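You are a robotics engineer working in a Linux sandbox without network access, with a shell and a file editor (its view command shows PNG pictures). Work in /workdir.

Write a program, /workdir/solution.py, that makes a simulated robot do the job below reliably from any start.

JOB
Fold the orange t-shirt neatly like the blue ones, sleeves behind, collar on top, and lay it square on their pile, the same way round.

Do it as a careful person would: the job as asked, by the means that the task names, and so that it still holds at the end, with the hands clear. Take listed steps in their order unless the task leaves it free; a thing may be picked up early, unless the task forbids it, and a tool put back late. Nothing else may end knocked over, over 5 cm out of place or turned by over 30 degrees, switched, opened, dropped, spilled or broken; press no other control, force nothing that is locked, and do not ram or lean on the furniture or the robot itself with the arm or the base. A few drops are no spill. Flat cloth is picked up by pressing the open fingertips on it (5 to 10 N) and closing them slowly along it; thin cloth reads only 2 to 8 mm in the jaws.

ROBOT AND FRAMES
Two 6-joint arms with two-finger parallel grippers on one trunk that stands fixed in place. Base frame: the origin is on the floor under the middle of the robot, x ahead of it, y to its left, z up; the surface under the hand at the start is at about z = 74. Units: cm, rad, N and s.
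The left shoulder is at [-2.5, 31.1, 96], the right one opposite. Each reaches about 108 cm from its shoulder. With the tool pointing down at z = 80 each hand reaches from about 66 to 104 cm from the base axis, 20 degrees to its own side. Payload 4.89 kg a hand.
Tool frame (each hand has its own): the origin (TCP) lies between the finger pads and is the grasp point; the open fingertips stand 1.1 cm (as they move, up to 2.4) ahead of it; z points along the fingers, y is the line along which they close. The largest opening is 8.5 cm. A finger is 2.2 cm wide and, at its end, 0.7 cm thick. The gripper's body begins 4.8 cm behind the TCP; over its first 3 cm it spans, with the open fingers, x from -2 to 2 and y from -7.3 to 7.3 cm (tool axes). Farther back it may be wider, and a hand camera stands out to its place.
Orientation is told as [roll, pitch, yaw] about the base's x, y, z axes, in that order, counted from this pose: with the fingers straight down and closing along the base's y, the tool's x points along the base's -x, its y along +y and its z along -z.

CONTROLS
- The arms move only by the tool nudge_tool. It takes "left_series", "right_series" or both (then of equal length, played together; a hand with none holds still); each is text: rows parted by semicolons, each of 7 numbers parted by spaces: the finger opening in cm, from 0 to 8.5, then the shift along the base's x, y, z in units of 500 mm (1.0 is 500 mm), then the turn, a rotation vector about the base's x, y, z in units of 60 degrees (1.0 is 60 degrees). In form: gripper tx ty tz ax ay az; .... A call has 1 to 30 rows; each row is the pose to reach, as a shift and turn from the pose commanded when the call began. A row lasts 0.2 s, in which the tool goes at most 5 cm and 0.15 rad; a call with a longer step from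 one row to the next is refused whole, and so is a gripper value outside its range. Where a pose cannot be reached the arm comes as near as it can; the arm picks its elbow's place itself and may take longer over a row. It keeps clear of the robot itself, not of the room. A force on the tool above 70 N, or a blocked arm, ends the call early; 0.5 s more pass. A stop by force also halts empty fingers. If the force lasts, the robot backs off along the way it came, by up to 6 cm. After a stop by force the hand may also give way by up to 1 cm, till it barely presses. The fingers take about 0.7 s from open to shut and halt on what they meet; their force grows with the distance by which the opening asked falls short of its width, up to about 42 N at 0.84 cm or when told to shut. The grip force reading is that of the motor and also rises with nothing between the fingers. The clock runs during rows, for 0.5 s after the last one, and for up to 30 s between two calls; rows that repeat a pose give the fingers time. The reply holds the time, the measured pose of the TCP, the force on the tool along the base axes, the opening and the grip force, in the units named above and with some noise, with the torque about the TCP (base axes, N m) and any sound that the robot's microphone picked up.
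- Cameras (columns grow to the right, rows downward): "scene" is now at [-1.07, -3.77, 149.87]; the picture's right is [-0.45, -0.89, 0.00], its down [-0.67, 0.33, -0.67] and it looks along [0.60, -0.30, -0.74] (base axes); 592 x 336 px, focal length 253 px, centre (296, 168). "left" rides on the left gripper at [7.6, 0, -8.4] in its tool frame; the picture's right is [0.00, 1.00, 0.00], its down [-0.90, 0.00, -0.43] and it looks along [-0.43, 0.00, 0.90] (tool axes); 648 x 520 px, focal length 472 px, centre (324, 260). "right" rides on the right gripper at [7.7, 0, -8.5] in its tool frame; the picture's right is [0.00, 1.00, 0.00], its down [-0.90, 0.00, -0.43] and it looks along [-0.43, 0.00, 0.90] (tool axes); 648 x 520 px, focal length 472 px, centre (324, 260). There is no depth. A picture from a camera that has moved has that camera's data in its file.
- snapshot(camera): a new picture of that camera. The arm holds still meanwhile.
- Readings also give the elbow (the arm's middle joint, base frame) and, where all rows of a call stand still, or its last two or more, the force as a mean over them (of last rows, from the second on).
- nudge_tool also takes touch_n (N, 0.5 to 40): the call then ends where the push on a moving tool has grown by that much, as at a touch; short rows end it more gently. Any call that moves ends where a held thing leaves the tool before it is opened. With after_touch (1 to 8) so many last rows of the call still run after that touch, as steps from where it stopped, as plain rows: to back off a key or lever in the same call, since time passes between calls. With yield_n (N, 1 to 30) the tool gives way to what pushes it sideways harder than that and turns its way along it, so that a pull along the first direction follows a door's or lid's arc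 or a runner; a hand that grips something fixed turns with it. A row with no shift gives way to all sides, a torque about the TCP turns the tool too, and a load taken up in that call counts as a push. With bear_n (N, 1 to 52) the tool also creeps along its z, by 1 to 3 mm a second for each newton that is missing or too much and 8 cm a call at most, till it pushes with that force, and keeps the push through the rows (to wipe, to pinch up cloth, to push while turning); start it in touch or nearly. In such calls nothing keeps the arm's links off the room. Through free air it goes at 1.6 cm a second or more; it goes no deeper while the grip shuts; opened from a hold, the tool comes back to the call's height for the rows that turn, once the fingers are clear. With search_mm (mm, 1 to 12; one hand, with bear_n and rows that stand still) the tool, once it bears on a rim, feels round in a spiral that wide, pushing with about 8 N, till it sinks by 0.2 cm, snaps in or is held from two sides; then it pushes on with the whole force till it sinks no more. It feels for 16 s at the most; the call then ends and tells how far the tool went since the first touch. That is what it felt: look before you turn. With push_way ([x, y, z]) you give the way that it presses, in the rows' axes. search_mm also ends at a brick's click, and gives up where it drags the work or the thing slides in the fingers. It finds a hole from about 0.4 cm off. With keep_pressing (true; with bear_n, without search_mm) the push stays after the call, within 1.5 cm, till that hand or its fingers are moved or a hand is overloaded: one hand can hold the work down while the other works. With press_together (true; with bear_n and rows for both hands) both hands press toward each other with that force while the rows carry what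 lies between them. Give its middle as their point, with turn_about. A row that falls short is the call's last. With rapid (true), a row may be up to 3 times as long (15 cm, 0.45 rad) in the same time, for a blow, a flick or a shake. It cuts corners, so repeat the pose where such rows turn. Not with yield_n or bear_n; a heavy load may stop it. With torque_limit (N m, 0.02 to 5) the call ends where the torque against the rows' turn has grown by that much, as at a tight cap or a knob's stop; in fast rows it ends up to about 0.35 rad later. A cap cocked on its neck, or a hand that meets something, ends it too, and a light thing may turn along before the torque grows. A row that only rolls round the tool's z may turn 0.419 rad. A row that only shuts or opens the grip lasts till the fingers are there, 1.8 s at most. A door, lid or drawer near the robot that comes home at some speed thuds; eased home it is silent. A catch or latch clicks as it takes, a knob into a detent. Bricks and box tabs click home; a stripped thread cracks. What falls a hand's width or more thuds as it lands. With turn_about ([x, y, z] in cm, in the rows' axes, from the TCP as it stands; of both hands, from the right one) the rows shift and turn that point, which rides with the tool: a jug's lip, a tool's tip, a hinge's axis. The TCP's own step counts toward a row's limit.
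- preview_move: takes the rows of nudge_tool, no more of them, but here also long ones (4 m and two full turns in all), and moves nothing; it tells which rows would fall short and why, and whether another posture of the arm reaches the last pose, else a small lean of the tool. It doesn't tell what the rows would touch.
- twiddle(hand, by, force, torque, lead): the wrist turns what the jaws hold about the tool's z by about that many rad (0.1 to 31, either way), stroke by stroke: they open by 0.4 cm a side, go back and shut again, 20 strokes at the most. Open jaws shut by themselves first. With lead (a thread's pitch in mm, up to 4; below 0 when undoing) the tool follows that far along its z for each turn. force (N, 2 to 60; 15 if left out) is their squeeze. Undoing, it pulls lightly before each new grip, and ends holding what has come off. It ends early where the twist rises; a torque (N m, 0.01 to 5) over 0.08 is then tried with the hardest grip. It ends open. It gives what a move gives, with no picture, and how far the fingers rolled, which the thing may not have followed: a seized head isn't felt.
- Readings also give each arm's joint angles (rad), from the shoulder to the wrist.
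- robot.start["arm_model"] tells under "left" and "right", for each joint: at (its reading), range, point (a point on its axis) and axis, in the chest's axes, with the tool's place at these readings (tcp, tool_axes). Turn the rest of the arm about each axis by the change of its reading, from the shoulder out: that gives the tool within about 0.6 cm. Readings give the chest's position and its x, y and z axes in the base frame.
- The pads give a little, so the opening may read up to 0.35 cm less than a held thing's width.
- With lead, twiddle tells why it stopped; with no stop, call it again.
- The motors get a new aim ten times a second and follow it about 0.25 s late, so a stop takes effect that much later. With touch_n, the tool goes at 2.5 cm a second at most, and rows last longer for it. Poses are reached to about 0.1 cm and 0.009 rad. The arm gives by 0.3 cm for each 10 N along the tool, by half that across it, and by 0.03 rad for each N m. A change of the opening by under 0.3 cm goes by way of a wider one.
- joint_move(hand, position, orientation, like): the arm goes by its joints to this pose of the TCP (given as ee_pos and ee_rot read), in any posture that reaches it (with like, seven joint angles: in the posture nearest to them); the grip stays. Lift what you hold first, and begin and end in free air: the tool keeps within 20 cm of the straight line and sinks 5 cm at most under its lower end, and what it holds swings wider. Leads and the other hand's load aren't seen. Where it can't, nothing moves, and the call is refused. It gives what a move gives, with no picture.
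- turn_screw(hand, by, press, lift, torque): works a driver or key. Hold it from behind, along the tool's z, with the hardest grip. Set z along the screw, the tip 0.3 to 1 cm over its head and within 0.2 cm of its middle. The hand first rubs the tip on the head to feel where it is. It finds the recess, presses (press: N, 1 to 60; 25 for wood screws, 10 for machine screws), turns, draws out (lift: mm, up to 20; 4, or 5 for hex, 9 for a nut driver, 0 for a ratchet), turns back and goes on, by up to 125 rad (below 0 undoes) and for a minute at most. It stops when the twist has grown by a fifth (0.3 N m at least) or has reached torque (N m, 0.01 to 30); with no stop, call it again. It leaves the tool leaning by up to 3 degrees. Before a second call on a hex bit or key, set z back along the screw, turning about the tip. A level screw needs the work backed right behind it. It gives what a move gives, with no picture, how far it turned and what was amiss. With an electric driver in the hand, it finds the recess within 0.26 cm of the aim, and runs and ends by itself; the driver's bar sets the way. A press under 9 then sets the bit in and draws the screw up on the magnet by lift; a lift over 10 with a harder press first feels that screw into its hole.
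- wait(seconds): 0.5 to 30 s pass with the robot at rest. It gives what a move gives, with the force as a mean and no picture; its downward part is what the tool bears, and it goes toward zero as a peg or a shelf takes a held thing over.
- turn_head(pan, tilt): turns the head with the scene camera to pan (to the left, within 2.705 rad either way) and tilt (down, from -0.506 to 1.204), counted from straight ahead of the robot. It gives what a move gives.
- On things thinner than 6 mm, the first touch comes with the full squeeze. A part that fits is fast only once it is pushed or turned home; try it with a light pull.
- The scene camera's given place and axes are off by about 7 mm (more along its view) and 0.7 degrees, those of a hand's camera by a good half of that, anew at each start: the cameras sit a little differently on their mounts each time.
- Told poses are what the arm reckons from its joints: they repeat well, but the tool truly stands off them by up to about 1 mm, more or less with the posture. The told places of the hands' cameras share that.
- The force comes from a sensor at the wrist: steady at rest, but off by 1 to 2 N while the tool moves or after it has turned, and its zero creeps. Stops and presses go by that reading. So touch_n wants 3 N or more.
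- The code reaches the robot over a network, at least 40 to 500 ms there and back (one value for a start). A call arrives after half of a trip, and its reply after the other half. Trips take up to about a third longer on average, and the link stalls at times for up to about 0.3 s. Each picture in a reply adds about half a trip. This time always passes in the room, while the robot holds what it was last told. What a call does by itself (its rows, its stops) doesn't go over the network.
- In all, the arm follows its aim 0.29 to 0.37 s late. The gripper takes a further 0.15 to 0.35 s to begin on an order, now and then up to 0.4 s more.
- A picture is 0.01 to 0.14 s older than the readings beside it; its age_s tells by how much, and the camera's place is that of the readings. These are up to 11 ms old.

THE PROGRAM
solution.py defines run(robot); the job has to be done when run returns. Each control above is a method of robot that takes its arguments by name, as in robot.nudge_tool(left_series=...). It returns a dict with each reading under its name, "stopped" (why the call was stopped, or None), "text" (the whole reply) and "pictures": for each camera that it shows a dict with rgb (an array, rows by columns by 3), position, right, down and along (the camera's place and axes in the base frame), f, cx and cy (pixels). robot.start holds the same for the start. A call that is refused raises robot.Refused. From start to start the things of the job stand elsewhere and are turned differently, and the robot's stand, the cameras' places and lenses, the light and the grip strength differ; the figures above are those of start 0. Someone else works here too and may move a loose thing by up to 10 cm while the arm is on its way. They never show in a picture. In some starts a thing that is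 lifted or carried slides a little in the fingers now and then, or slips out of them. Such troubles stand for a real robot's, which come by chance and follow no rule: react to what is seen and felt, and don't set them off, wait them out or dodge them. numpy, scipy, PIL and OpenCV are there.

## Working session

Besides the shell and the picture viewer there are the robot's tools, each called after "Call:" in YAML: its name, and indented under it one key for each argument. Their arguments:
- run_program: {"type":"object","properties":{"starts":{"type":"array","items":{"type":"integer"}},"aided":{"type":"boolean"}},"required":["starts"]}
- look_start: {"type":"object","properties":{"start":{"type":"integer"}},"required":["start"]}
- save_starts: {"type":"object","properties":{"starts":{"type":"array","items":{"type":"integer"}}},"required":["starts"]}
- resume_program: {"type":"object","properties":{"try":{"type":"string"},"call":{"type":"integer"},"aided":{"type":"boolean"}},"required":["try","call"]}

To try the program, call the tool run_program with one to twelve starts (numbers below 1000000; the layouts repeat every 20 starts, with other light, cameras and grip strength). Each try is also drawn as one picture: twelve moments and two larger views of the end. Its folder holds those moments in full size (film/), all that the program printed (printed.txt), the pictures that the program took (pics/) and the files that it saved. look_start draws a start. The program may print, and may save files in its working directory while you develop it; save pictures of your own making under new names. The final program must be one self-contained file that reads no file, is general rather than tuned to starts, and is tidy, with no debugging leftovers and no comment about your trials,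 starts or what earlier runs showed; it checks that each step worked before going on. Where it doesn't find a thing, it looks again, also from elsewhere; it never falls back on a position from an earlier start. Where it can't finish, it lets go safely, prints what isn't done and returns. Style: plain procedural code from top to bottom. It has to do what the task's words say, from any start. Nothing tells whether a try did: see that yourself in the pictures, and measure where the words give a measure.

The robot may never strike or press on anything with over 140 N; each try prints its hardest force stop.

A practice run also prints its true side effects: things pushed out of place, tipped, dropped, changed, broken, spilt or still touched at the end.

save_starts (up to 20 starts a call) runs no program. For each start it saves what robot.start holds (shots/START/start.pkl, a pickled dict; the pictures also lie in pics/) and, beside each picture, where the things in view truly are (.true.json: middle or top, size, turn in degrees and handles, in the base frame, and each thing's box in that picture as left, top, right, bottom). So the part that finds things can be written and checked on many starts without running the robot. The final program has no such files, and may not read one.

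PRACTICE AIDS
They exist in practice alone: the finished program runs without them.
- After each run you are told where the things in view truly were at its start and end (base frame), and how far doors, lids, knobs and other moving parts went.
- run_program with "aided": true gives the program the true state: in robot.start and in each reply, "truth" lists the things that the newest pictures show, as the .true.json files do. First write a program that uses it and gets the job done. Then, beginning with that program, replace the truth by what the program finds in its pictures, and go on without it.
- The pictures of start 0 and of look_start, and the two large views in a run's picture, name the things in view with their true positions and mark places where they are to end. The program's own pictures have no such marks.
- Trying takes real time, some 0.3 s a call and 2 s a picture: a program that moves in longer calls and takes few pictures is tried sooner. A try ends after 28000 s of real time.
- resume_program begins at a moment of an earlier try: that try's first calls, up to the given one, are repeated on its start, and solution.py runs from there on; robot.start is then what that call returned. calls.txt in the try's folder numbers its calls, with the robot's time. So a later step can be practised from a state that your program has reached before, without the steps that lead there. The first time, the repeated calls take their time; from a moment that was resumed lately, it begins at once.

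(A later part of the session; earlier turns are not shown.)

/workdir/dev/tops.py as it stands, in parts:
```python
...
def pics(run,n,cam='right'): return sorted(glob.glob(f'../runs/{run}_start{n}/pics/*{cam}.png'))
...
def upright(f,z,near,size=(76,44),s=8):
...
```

View /tmp/a.png

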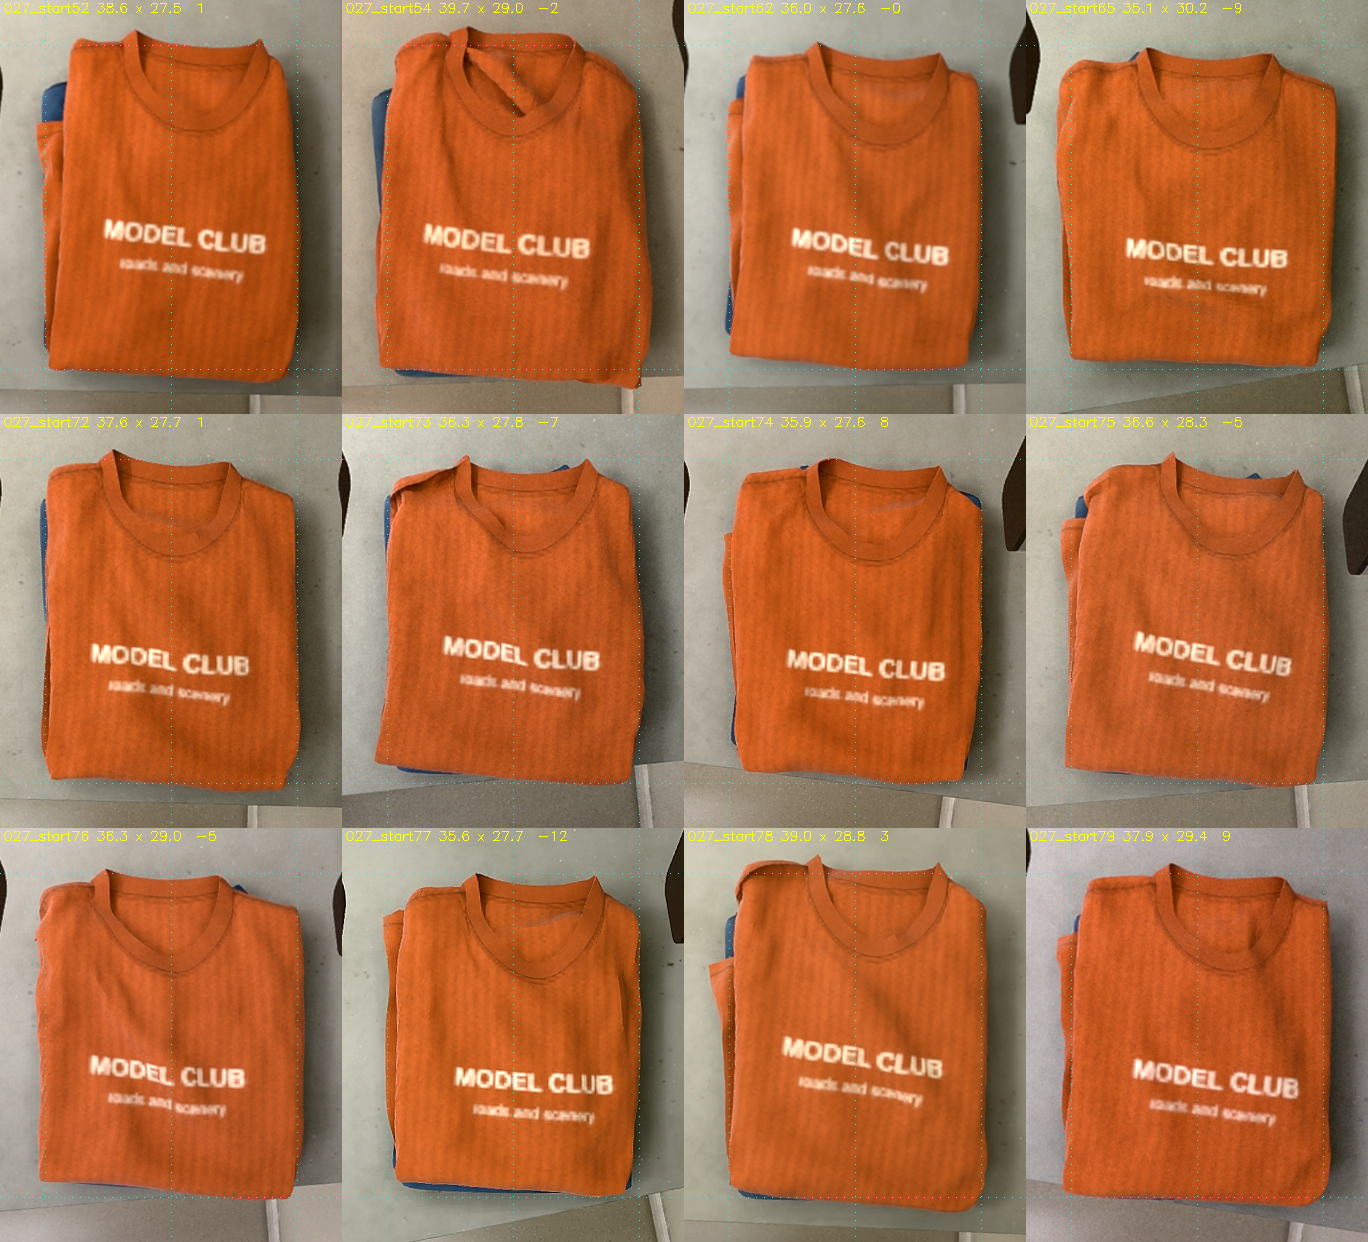

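```bash
cd /workdir/dev; cat ev.py; cat c2.py; cat c8.py; cat tops.py; grep -H -E "\] (hem|span)" ../runs/027*/log.txt | sed -E 's/.*start([0-9]+).*\] (hem|span) .*\] ([^]]*)$/\1 \2 \3/' | paste - -
```

```text
from tops import *
import re
exec(''.join(open(f).read() for f in ('variants.py','p0_head.py','p1_motion.py','p2_vision.py','p3_steps.py','p4_pile.py')))
run=sys.argv[1]
for d in sorted(glob.glob(f'../runs/{run}_start*')):
    n=d.split('start')[1]; t=[l for l in open(d+'/log.txt') if l.startswith('truth')]
    if not t: continue
    T=eval(t[-1][6:]); o=[x for x in T if 'orange' in x['name']][0]; b=max([x for x in T if 'blue' in x['name']],key=lambda x:x['centre'][2])
    P=(np.array(b['centre'][:2]),b['yaw']+90); half=np.array(b['size'][1::-1])/2
    l=within(P,outline(plan_view(load(final(run,n)),5.2),'orange')); c=within(P,np.array(o['corners'])[:,:2])
    e=np.r_[l.max(0)-half,-l.min(0)-half]; e2=np.r_[c.max(0)-half,-c.min(0)-half]
    print(n,'far,left,near,right',e.round(1),'| true corners',e2.round(1),'neck',within(P,np.array(o['neck'][:2])).round(1),'top',o['top_z'],b['size'])
from tops import *
run=sys.argv[1]; N=sys.argv[2:]
s=5 if len(N)<9 else 4
a=[upright(pics(run,n)[6],1.0,52,(76,38),s) for n in N]
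b=[upright(pics(run,n)[7],1.8,55,(48,38),s) for n in N]
c=[upright(final(run,n),5.4,5,(48,38),s) for n in N]
Image.fromarray(np.vstack([np.hstack(r) for r in (a,b,c)])).save('/tmp/a.png')
from tops import *
run=sys.argv[1]; N=sorted(d.split('start')[1] for d in glob.glob(f'../runs/{run}_start*'))
grid([upright(final(run,n),5.4,5,(46,38),9) for n in N],'/tmp/a.png',4)
import sys,glob
from vis import *
def tops(files,out,cols=4,s=4,x=(110,15),y=(20,-100),z=74.4):
    ims=[]
    for f in files:
        im=top(load(f),z,x,y,s); im=np.clip(im*(150/np.percentile(im[im.max(2)>45],75)),0,255).astype('u1'); cv2.putText(im,f.split('runs/')[-1].replace('/pics',''),(30,im.shape[0]-5),0,.45,(0,255,255),1); ims.append(im)
    while len(ims)%cols: ims.append(ims[0]*0)
    Image.fromarray(np.vstack([np.hstack(ims[i:i+cols]) for i in range(0,len(ims),cols)])).save(out)
def crops(items,out,cols=4,s=7,size=(60,60)):
    """items: (file,z); centred on the orange patch"""
    ims=[]
    for f,z in items:
        p=load(f); v=top(p,z,(120,10),(30,-125),2).astype(float); m=(v[...,0]>1.6*v[...,1]+5)&(v[...,0]>2.2*v[...,2])
        r,c=np.nonzero(m); cx,cy=(120-np.median(r)/2,30-np.median(c)/2) if len(r) else (60,-80)
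        cx,cy=int(cx),int(cy)
        im=top(p,z,(cx+size[0]//2,cx-size[0]//2),(cy+size[1]//2,cy-size[1]//2),s); im=np.clip(im*(170/np.percentile(im[im.max(2)>45],80)),0,255).astype('u1'); cv2.putText(im,f.split('runs/')[-1].replace('/pics',''),(30,im.shape[0]-5),0,.45,(0,255,255),1); ims.append(im)
    while len(ims)%cols: ims.append(ims[0]*0)
    Image.fromarray(np.vstack([np.hstack(ims[i:i+cols]) for i in range(0,len(ims),cols)])).save(out)
def pics(run,n,cam='right'): return sorted(glob.glob(f'../runs/{run}_start{n}/pics/*{cam}.png'))
G={}; exec(open('p0_head.py').read()+open('p1_motion.py').read()+open('p2_vision.py').read(),G)
def upright(f,z,near,size=(76,44),s=8):
    p=load(f); view=G['plan_view'](p,z); b=G['outline'](view,'orange'); box=G['fit_box'](b,near)
    a,c=np.meshgrid(np.arange(size[0]/2,-size[0]/2,-1/s),np.arange(size[1]/2,-size[1]/2,-1/s),indexing='ij')
    xy=box[0]+np.stack([a,c],-1)@G['axes'](box[1]); P=np.dstack([xy,np.full(a.shape,74+z)])-p['position']
    d=P@p['along']; im=cv2.remap(p['rgb'],np.float32(P@p['right']/d*p['f']+p['cx']-.5),np.float32(P@p['down']/d*p['f']+p['cy']-.5),cv2.INTER_CUBIC)
    im=np.clip(im*(200/np.percentile(im[...,0],80)),0,255).astype('u1'); h,w=im.shape[:2]
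    for k in (-14,0,14): 
        for r in range(0,h,8): cv2.circle(im,(int(w/2+k*s),r),0,(0,255,255),1)
    for k in (-18,18):
        for r in range(0,w,8): cv2.circle(im,(r,int(h/2+k*s)),0,(0,255,255),1)
    cv2.putText(im,f.split('runs/')[-1].split('/')[0]+' %.1f x %.1f  %.0f'%(box[2],box[3],box[1]),(3,12),0,.45,(255,255,0),1); return im
def grid(ims,out,cols):
    ims=list(ims)
    while len(ims)%cols: ims.append(ims[0]*0)
    Image.fromarray(np.vstack([np.hstack(ims[i:i+cols]) for i in range(0,len(ims),cols)])).save(out)

import pickle,os
_load=load
def load(f): return pickle.load(open(f,'rb')) if f.endswith('.pkl') else _load(f)
def final(run,n):
    f=f'../runs/{run}_start{n}/final.pkl'; return f if os.path.exists(f) else pics(run,n)[-1]
52 hem 2.7 41.0	52 span 7.0
54 hem 6.8 40.8	54 span 6.2
62 hem 11.8 39.7	62 span 6.8
65 hem 7.2 39.7	65 span 5.9
72 hem 11.1 38.8	72 span 7.0
73 hem 2.4 42.8	73 span 4.8
74 hem 2.3 36.3	74 span 6.7
75 hem 2.4 41.9	75 span 4.8
76 hem 4.9 35.1	76 span 4.8
77 hem -3.1 39.0	77 span 5.9
78 hem 3.5 41.0	78 span 5.2
79 hem 6.9 40.4	79 span 5.6
```

```bash
cd /workdir/dev; python3 c8.py 022; cp /tmp/a.png /tmp/b.png; python3 c2.py 027 52 54 78 77 73 75 74; python3 sh.py 022 | tail -15
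```

```text
100  55.0  70.3  65.8  26.5  -9.2  -4.2  -5.4   2.7   1.4 | 60.2  35.5  32.5  29.5   5.3  -1.4  -4.6   2.2  -2.5 |  8.2  35.6  32.8  29.6   6.0  -0.7  -1.8   1.9  -1.8
101  51.1  67.8  65.1  25.9   1.4   2.2   2.6   1.7   2.5 | 54.4  36.9  34.2  26.9   3.5   3.8   2.0  -2.1   2.9 |  6.5  37.8  34.7  27.3   6.1   6.6   3.3  -0.2   1.7
102  59.2  69.4  66.2  25.3  -2.0   0.1  -3.2   1.8   2.6 | 62.5  35.9  33.4  26.6   4.9   2.5   1.3  -0.8   1.3 | -4.1  36.5  33.9  26.9   7.4   5.6   1.8   0.8   0.1
103  50.4  69.0  66.4  26.2   1.8   2.4   0.2   4.0   2.9 | 54.4  36.9  33.6  27.7   4.1   4.5   4.1  -0.2   0.7 | -5.6  37.4  34.2  28.3   5.6   8.0   5.1   0.4   0.4
104  48.1  68.2  66.1  26.0  -5.2   1.4   2.2   5.2   3.8 | 50.5  36.5  35.0  27.9   2.6   2.8   2.6  -0.1   1.6 | 12.7  38.2  35.7  28.0   7.5   5.9   3.8   0.4   0.3
105  51.3  68.1  64.0  26.3  -3.7   0.8  -0.8   2.2   0.7 | 53.5  34.6  32.5  28.3   2.0   1.9  -0.5  -0.3   0.2 | -5.6  35.6  33.1  28.4   5.5   5.1   2.7  -0.5   0.9
106  56.5  68.8  66.4  26.0  -0.3   1.3   2.2   3.3   3.2 | 58.3  35.8  33.6  27.7   2.3   3.7   4.0  -0.1   0.5 |-12.4  36.9  34.1  27.9   5.3   6.2   5.1  -1.5   2.4
107  50.2  68.1  65.9  25.8   0.3  -0.4  -0.1   3.7   2.6 | 53.1  36.8  34.6  27.1   0.6   2.4   1.3  -0.7   1.2 | -7.9  38.0  35.4  27.4   4.9   6.5   1.9   0.1   1.2
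108  49.9  68.8  66.8  26.2  -2.4   0.9   0.5   3.1   2.8 | 52.2  37.5  34.9  27.8   5.5   3.1   3.9  -0.7   1.7 | -5.9  38.8  35.7  28.1   8.4   6.1   3.6  -0.4   1.4
109  64.2  68.8  66.1  25.9  -0.0   2.2   2.1   0.9   2.4 | 65.2  34.2  32.4  27.5   2.3   3.3   0.6   0.6  -0.4 |-13.7  36.1  33.0  28.4   6.7   7.6   4.5   0.6  -0.3
110  51.8  69.0  66.4  26.2  -3.2   0.8  -0.8   3.8   0.7 | 54.0  34.7  32.7  28.0   2.1   3.9   2.8   1.8  -1.8 | -6.6  35.6  33.0  28.0   5.4   7.1   3.5   0.6  -0.1
111  59.0  68.7  66.3  25.5  -0.8   3.5   2.8   1.6   2.3 | 60.8  35.4  33.0  27.6   2.4   4.0   5.2  -0.8   1.3 | 10.6  36.9  34.0  27.8   6.6   7.3   5.5  -1.0   2.2
     head   len   mid   wid  near print collr  left right | head   len   mid   wid  near print collr  left right | head   len   mid   wid  near print collr  left right
avg  53.9  68.8  66.0  26.0  -1.9   0.9   0.2   2.8   2.3 | 56.6  35.9  33.5  27.7   3.1   2.9   1.9  -0.1   0.6 | -2.0  36.9  34.1  28.0   6.3   5.9   3.2   0.1   0.7
sd    4.7   0.7   0.7   0.3   3.0   1.9   2.4   1.2   0.9 |  4.4   1.0   0.9   0.7   1.5   1.5   2.5   1.1   1.5 |  8.6   1.0   1.0   0.7   1.0   2.2   1.9   0.9   1.1
```

View /tmp/b.png

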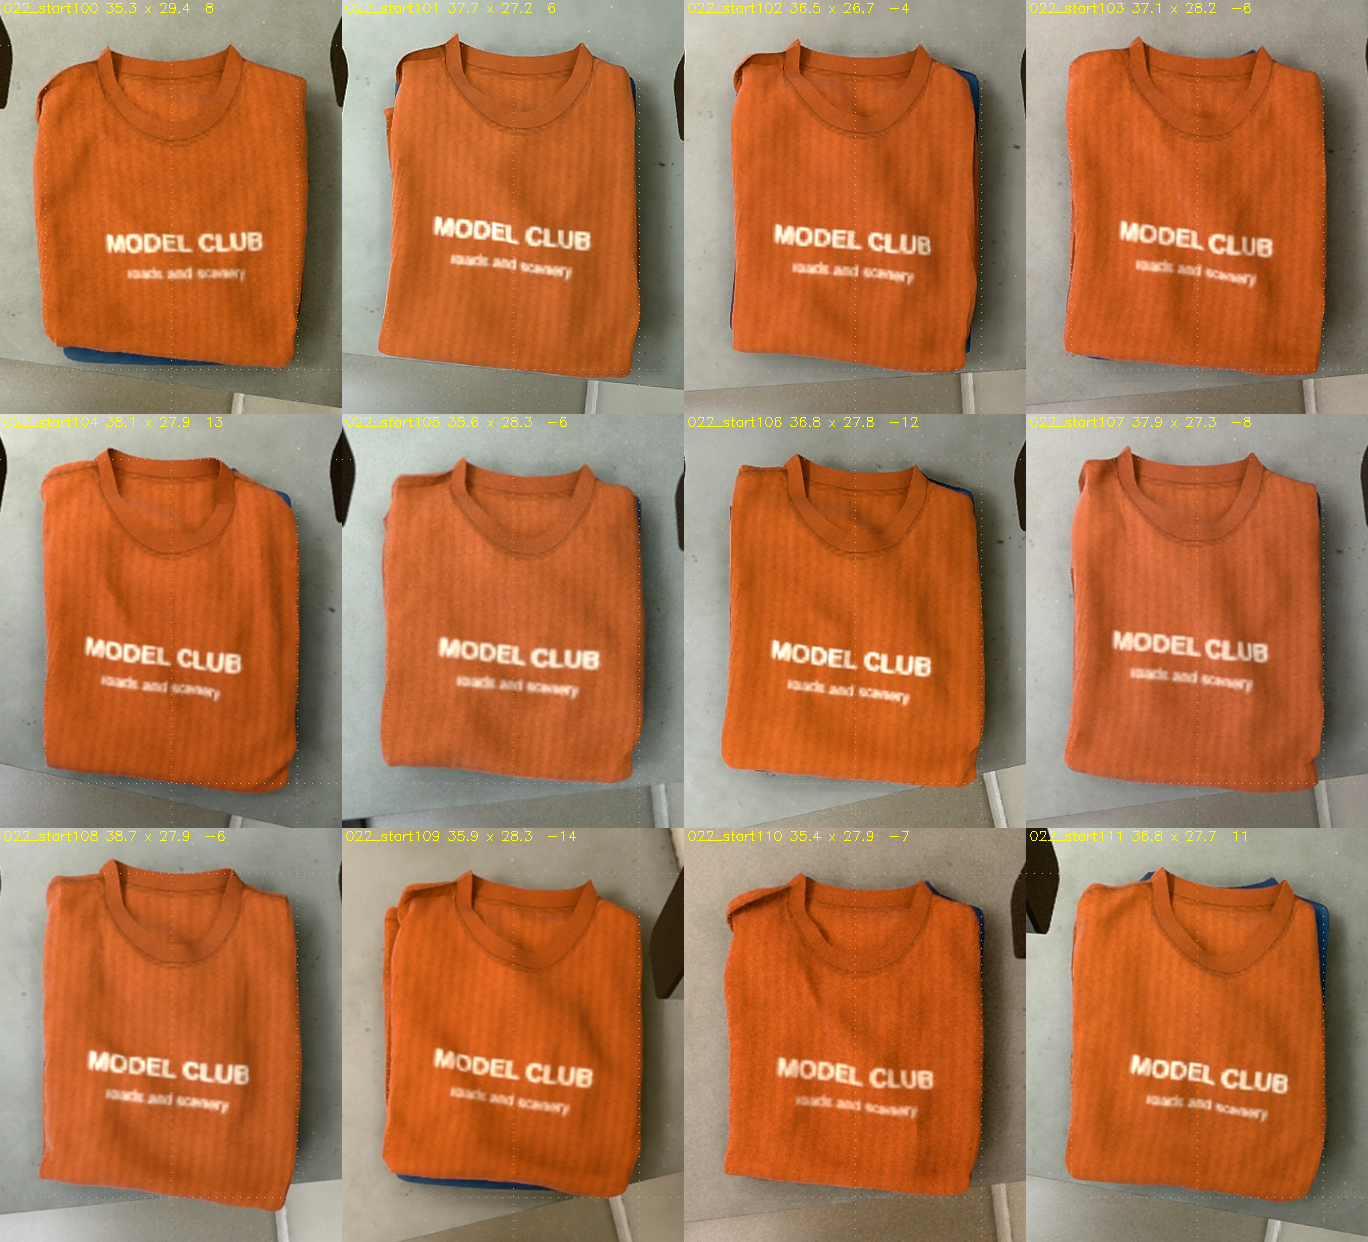

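View /tmp/a.png

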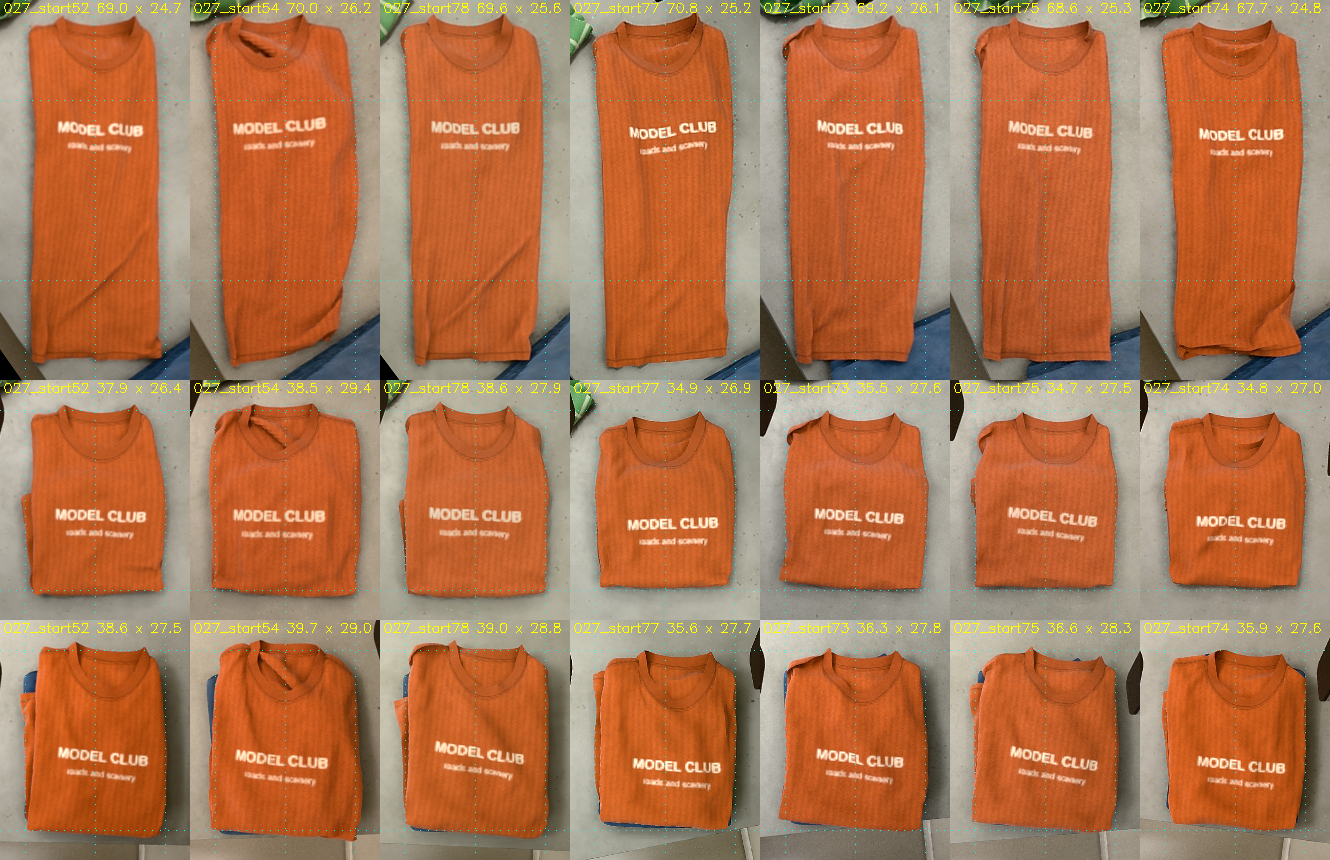

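```bash
cd /workdir/dev; cat > c10.py <<'E'
from tops import *
run=sys.argv[1]; rows=[]
for n in sys.argv[2:]:
    S=pics(run,n,'scene')[1:4]
    r=[np.array(Image.open(f).convert('RGB').resize((444,252))) for f in S]+[np.array(Image.open(pics(run,n)[5]).convert('RGB').resize((314,252)))]
    rows.append(np.hstack(r))
Image.fromarray(np.vstack(rows)).save('/tmp/a.png')
E
python3 c10.py 027 54 74 52 72 78
```

```text
(no output)
```

View /tmp/a.png

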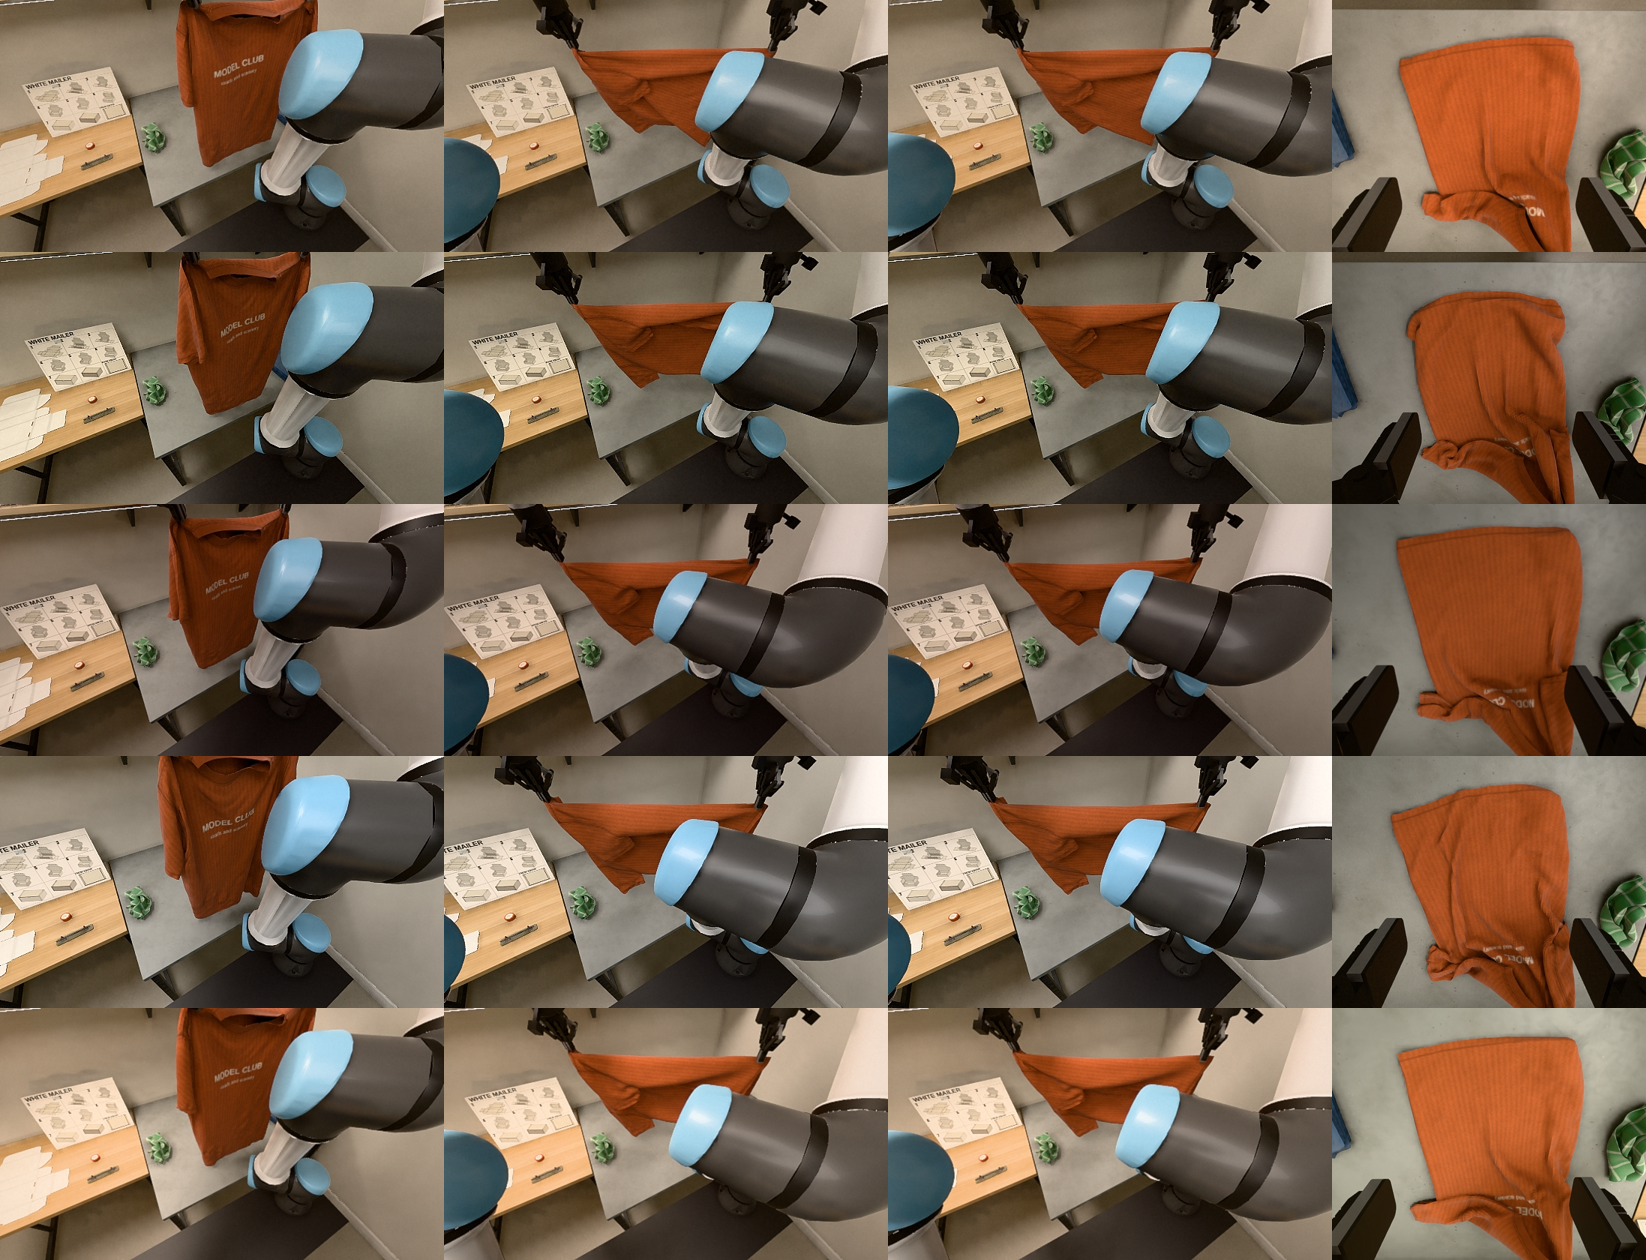

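```bash
cd /workdir/dev; python3 - <<'E'
from tops import *
rows=[]
for n in (54,78):
    S=pics('027',n,'scene')[1:4]
    r=[np.array(Image.open(S[0]).convert('RGB').crop((190,0,430,230)).resize((500,480),Image.BICUBIC))]+[np.array(Image.open(f).convert('RGB').crop((150,40,350,200)).resize((600,480),Image.BICUBIC)) for f in S[1:]]
    rows.append(np.clip(np.hstack(r)*1.6,0,255).astype('u1'))
Image.fromarray(np.vstack(rows)).save('/tmp/a.png')
E
cut -c1-170 ../runs/027_start54/log.txt | sed -n 8,22p; sed -n 28,48p ../runs/027_start54/calls.txt | paste - - - -; ls ../runs/027_start54/film
```

```text
[  693  47.9] diagonal       L [40.9, 4.8, 121.5] 0.76 [1.2, -1.9, -1.1] R [41.0, -69.2, 121.9] 0.68 [-0.1, 2.5, -0.9] 74.0
[  830  61.1] collar         L [40.0, 24.0, 106.0] 8.47 [1.5, 0.3, -1.2] R [38.1, -36.0, 144.6] 8.51 [1.5, 0.0, 4.3] [62.8, -55.9] -140.3 1.7 1952.2 False
[  912  73.3] pinch          L [60.5, -43.6, 74.4] 0.55 [0.0, -2.0, 17.3] R [83.6, -64.8, 74.3] 0.55 [1.9, -0.8, 15.1] 8.1
[  954  75.6] tried          L [61.1, -42.6, 76.7] 0.55 [-0.5, -0.3, 0.0] R [84.2, -63.9, 77.3] 0.29 [-0.1, 0.1, -0.1]
[ 1072  82.3] hung           L [39.2, -18.3, 142.0] 0.32 [-3.0, -1.7, 1.4] R [39.2, -49.9, 140.0] 0.29 [0.7, 0.7, 2.1]
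[ 1214  91.8] hem            L [87.1, -18.1, 98.0] 0.32 [-3.9, -1.7, 0.9] R [44.2, -33.3, 116.0] 8.51 [-1.0, -0.6, -3.9] [41.7, -34.2] 6.8 40.8
faults []
[ 1323 101.0] pinch          L [87.1, -18.1, 98.0] 0.32 [-3.3, -2.0, 1.8] R [43.7, -21.8, 74.6] 0.25 [-0.1, 0.4, 3.3] -4.3
[ 1440 109.5] span           L [65.8, -3.3, 126.1] 0.36 [-2.0, -2.5, -0.7] R [35.1, -60.8, 125.7] 0.25 [1.4, 3.0, -0.4] 6.2
[ 1501 113.5] snapped        L [65.7, -3.5, 126.0] 0.32 [-1.3, -1.5, -0.8] R [35.4, -60.5, 126.0] 0.25 [1.0, 2.3, -0.8]
[ 1688 128.7] strip          L [40.1, 24.0, 106.0] 8.51 [0.3, 0.1, -0.3] R [38.0, -36.0, 144.6] 8.51 [1.5, 0.9, 5.3] [64.7, -38.5] 59.6 70.0 26.2
[ 1688 128.7] measures       L [40.1, 24.0, 106.0] 8.51 [0.3, 0.1, -0.3] R [38.0, -36.0, 144.6] 8.51 [1.5, 0.9, 5.3] 2.5 -0.2 2.7 1.1 18.5
faults []
[ 1781 141.3] pinch          L [54.4, -35.7, 74.2] 0.36 [2.1, 0.7, 14.8] R [74.3, -46.2, 74.4] 0.65 [3.8, -0.7, 14.7] 7.5
[ 1995 157.5] package        L [40.1, 24.0, 106.0] 8.47 [0.1, -0.2, -0.4] R [69.1, -30.3, 118.0] 8.51 [-0.5, -0.4, 0.4] [70.4, -27.8] 64.0 38.5 29.4
28 87.7 s nudge_tool	29 91.8 s nudge_tool	30 92.0 s snapshot	31 95.6 s nudge_tool
32 96.9 s nudge_tool	33 101.0 s nudge_tool	34 106.5 s nudge_tool	35 109.5 s nudge_tool
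36 109.8 s snapshot	37 111.6 s nudge_tool	38 113.5 s nudge_tool	39 113.8 s snapshot
40 118.2 s nudge_tool	41 122.1 s nudge_tool	42 124.9 s nudge_tool	43 128.7 s nudge_tool
44 128.9 s snapshot	45 133.1 s nudge_tool	46 135.9 s nudge_tool	47 137.2 s nudge_tool
48 141.3 s nudge_tool			
00_0s.png
01_21s.png
02_40s.png
03_53s.png
04_73s.png
05_88s.png
06_106s.png
07_122s.png
08_148s.png
09_167s.png
10_198s.png
11_230s.png
```

View /tmp/a.png

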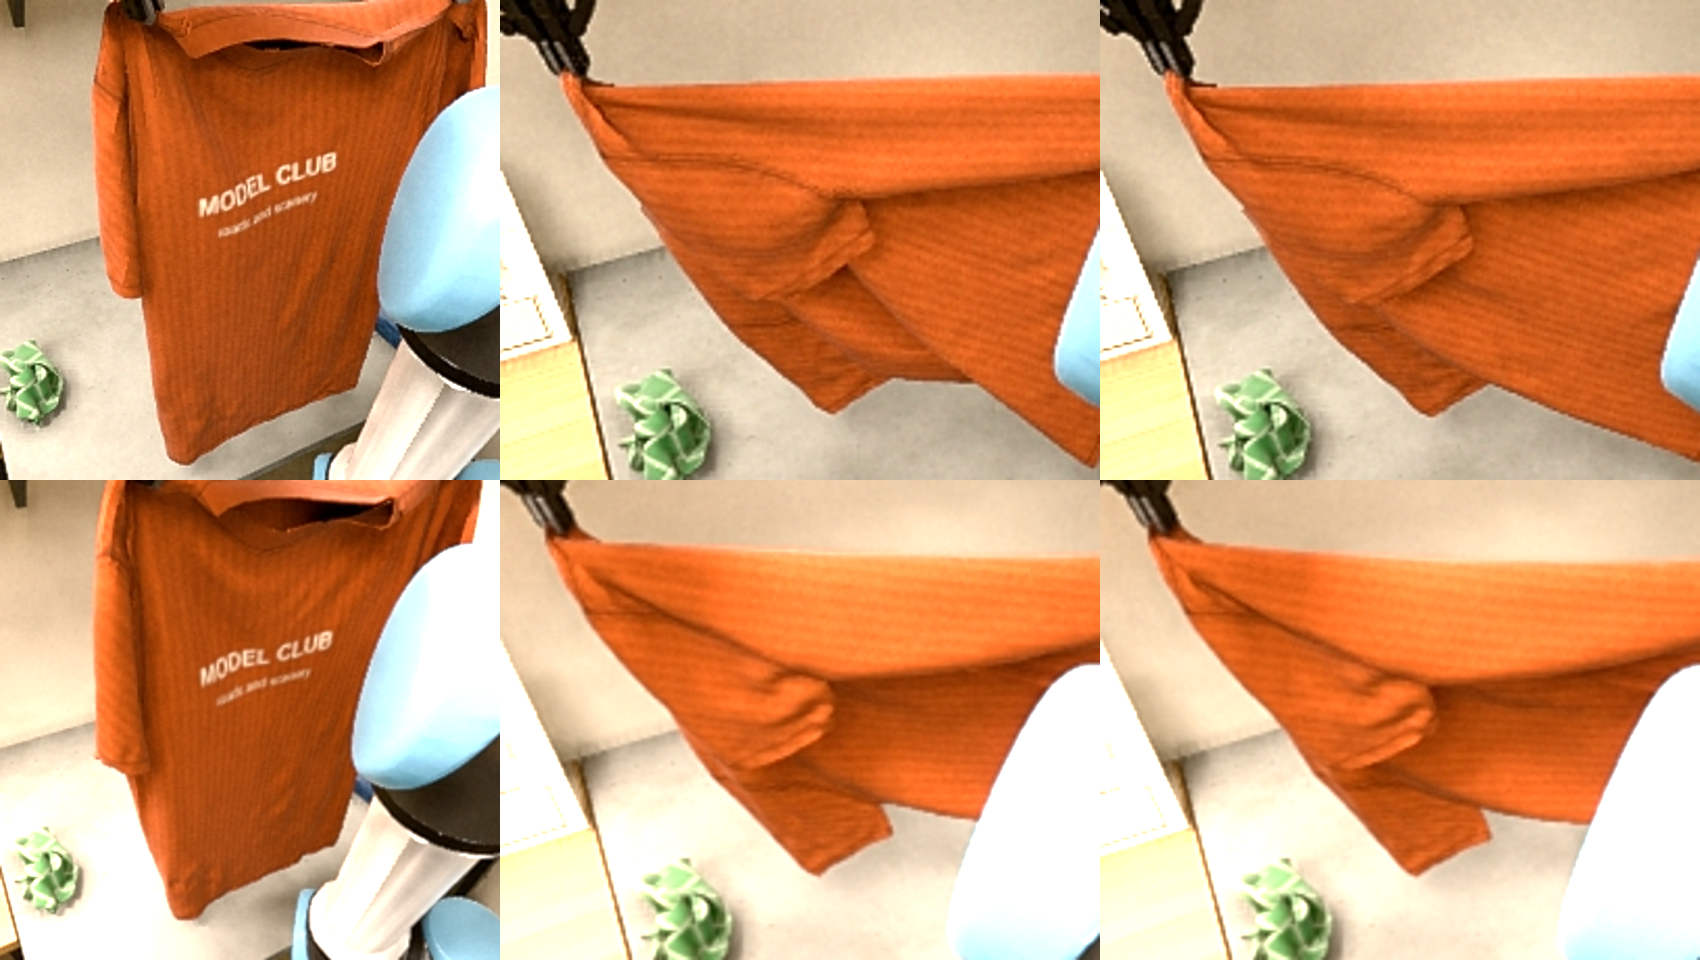

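```bash
cd /workdir/dev; python3 - <<'E'
import glob,re
for d in sorted(glob.glob('../runs/02[0137]_start*')+glob.glob('../runs/019_start*')):
    L=open(d+'/log.txt').read().splitlines()
    i=[k for k,l in enumerate(L) if '] span' in l]
    if not i: continue
    p=[l for l in L[:i[0]] if '] pinch' in l][-1]
    g=lambda l:re.search(r'R \[.*?\] (\S+) (\[.*?\]) (.*)',l).groups()
    print(d[8:],g(p),g(L[i[0]])[0],g(L[i[0]])[2])
E
```

```text
019_start40 ('0.51', '[1.3, 0.1, 7.2]', '-0.0') 0.48 4.0
019_start41 ('0.40', '[2.3, -0.6, 6.8]', '-0.9') 0.28 3.7
019_start43 ('0.66', '[1.1, 1.4, 9.8]', '2.1') 0.62 -0.7
019_start45 ('0.61', '[-0.4, -1.0, 7.3]', '0.1') 0.55 2.9
019_start47 ('0.52', '[1.9, 0.2, 7.9]', '0.6') 0.32 3.3
019_start51 ('0.80', '[-0.2, -0.3, 8.1]', '0.4') 0.34 2.6
019_start52 ('0.68', '[1.0, 3.1, 5.0]', '-0.3') 0.32 2.6
019_start56 ('0.31', '[0.5, 0.5, 8.4]', '0.2') 0.31 3.8
020_start40 ('0.51', '[1.7, 0.7, 8.1]', '0.3') 0.48 4.0
020_start42 ('0.61', '[2.1, -0.5, 7.9]', '0.3') 0.48 4.0
020_start44 ('0.47', '[1.0, 1.7, 8.1]', '0.9') 0.45 4.0
020_start46 ('0.49', '[2.3, 2.3, 7.4]', '-0.0') 0.46 4.0
020_start47 ('0.55', '[0.2, 0.2, 7.4]', '-0.1') 0.35 3.9
020_start48 ('0.51', '[1.1, -1.5, 6.7]', '-0.1') 0.32 4.0
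020_start49 ('0.68', '[1.0, -1.8, 5.2]', '0.1') 0.36 3.9
020_start51 ('0.72', '[2.9, 0.7, 8.7]', '-0.4') 0.34 3.4
020_start53 ('0.55', '[-1.9, -0.6, 7.3]', '-0.0') 0.37 4.0
020_start55 ('0.59', '[1.8, 1.8, 5.8]', '-1.8') 0.36 4.0
020_start56 ('0.73', '[2.2, 0.7, 7.3]', '0.3') 0.31 3.4
021_start40 ('0.48', '[2.4, 1.3, 8.1]', '0.7') 0.45 6.1
021_start44 ('0.47', '[1.6, 2.1, 8.0]', '0.6') 0.45 5.7
021_start45 ('0.72', '[3.7, 0.1, 7.4]', '0.1') 0.40 6.2
021_start46 ('0.68', '[2.0, 2.2, 5.6]', '-0.5') 0.42 5.9
021_start48 ('0.51', '[1.4, 1.4, 3.9]', '0.0') 0.48 6.0
021_start50 ('0.45', '[1.0, 2.5, 6.4]', '-1.1') 0.45 6.2
021_start51 ('0.76', '[2.9, 1.5, 8.3]', '0.6') 0.34 3.8
021_start54 ('0.61', '[0.4, 0.2, 1.9]', '-4.0') 0.36 6.3
021_start55 ('0.59', '[2.6, 1.9, 6.4]', '-1.4') 0.41 6.2
021_start57 ('0.61', '[2.4, -0.2, 5.7]', '0.4') 0.61 4.0
021_start59 ('0.32', '[-0.6, 2.2, 5.1]', '-0.3') 0.32 6.5
023_start40 ('0.48', '[2.2, 1.2, 6.2]', '0.8') 0.48 4.4
023_start42 ('0.27', '[2.1, -1.0, 5.1]', '-0.2') 0.27 7.1
023_start45 ('0.51', '[3.6, 0.6, 7.4]', '0.6') 0.29 5.8
023_start48 ('0.38', '[1.4, 1.7, 5.7]', '-0.6') 0.35 6.4
023_start52 ('0.32', '[1.3, -2.5, 5.7]', '0.1') 0.28 7.0
023_start53 ('0.53', '[-2.0, -1.3, 7.2]', '-0.0') 0.32 3.3
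023_start54 ('0.51', '[0.1, -0.2, 2.7]', '-4.0') 0.36 5.7
023_start55 ('0.56', '[1.5, 1.6, 6.1]', '-1.2') 0.53 7.1
023_start56 ('0.31', '[2.5, 0.1, 5.0]', '-0.1') 0.31 3.6
023_start57 ('0.30', '[0.9, -0.8, 6.7]', '0.9') 0.30 4.7
023_start58 ('0.56', '[0.3, 0.3, 4.1]', '-3.1') 0.35 3.8
023_start59 ('0.48', '[-0.7, 0.8, 6.9]', '0.5') 0.44 4.6
027_start52 ('0.64', '[1.3, -2.1, 8.2]', '-0.1') 0.36 7.0
027_start54 ('0.25', '[-0.1, 0.4, 3.3]', '-4.3') 0.25 6.2
027_start62 ('0.60', '[2.3, -0.1, 6.5]', '0.8') 0.36 6.8
027_start65 ('0.56', '[0.3, -2.6, 8.2]', '0.3') 0.44 5.9
027_start72 ('0.32', '[1.2, 1.4, 9.4]', '1.4') 0.32 7.0
027_start73 ('0.56', '[1.8, 0.2, 7.1]', '-0.1') 0.33 4.8
027_start74 ('0.53', '[1.5, 0.0, 6.7]', '0.8') 0.47 6.7
027_start75 ('0.47', '[-0.1, -1.8, 5.3]', '0.3') 0.33 4.8
027_start76 ('0.64', '[-0.6, 0.7, 7.8]', '0.6') 0.48 4.8
027_start77 ('0.63', '[-0.3, 0.5, 8.6]', '1.6') 0.33 5.9
027_start78 ('0.47', '[1.9, 2.1, 5.5]', '-0.3') 0.43 5.2
027_start79 ('0.44', '[1.8, 1.2, 6.0]', '0.8') 0.28 5.6
```

```bash
cd /workdir/dev; python3 - <<'E'
from tops import *
C=[('019',56),('021',59),('023',42),('023',52),('023',56),('023',57),('027',72),('027',54)]
a=np.hstack([upright(pics(r,n)[6],1.0,52,(76,38),5) for r,n in C])
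ims=[]
for r,n in C:
    import re
    t=float([l for l in open(f'../runs/{r}_start{n}/log.txt') if '] span' in l][0].split(']')[0].split()[-1])
    F=glob.glob(f'../runs/{r}_start{n}/film/*s.png'); f=min(F,key=lambda f:abs(int(re.search(r'_(\d+)s.png',f)[1])-t-1)); print(f,t)
    ims.append(np.array(Image.open(f).convert('RGB').resize((380,285))))
Image.fromarray(np.vstack([a,np.hstack(ims[:4]),np.hstack(ims[4:])])).save('/tmp/a.png')
E
```

```text
../runs/019_start56/film/06_96s.png 103.9
../runs/021_start59/film/04_99s.png 108.1
../runs/023_start42/film/05_116s.png 112.0
../runs/023_start52/film/05_108s.png 111.2
../runs/023_start56/film/05_114s.png 116.6
../runs/023_start57/film/05_123s.png 125.5
../runs/027_start72/film/06_98s.png 100.6
../runs/027_start54/film/06_106s.png 109.5
```

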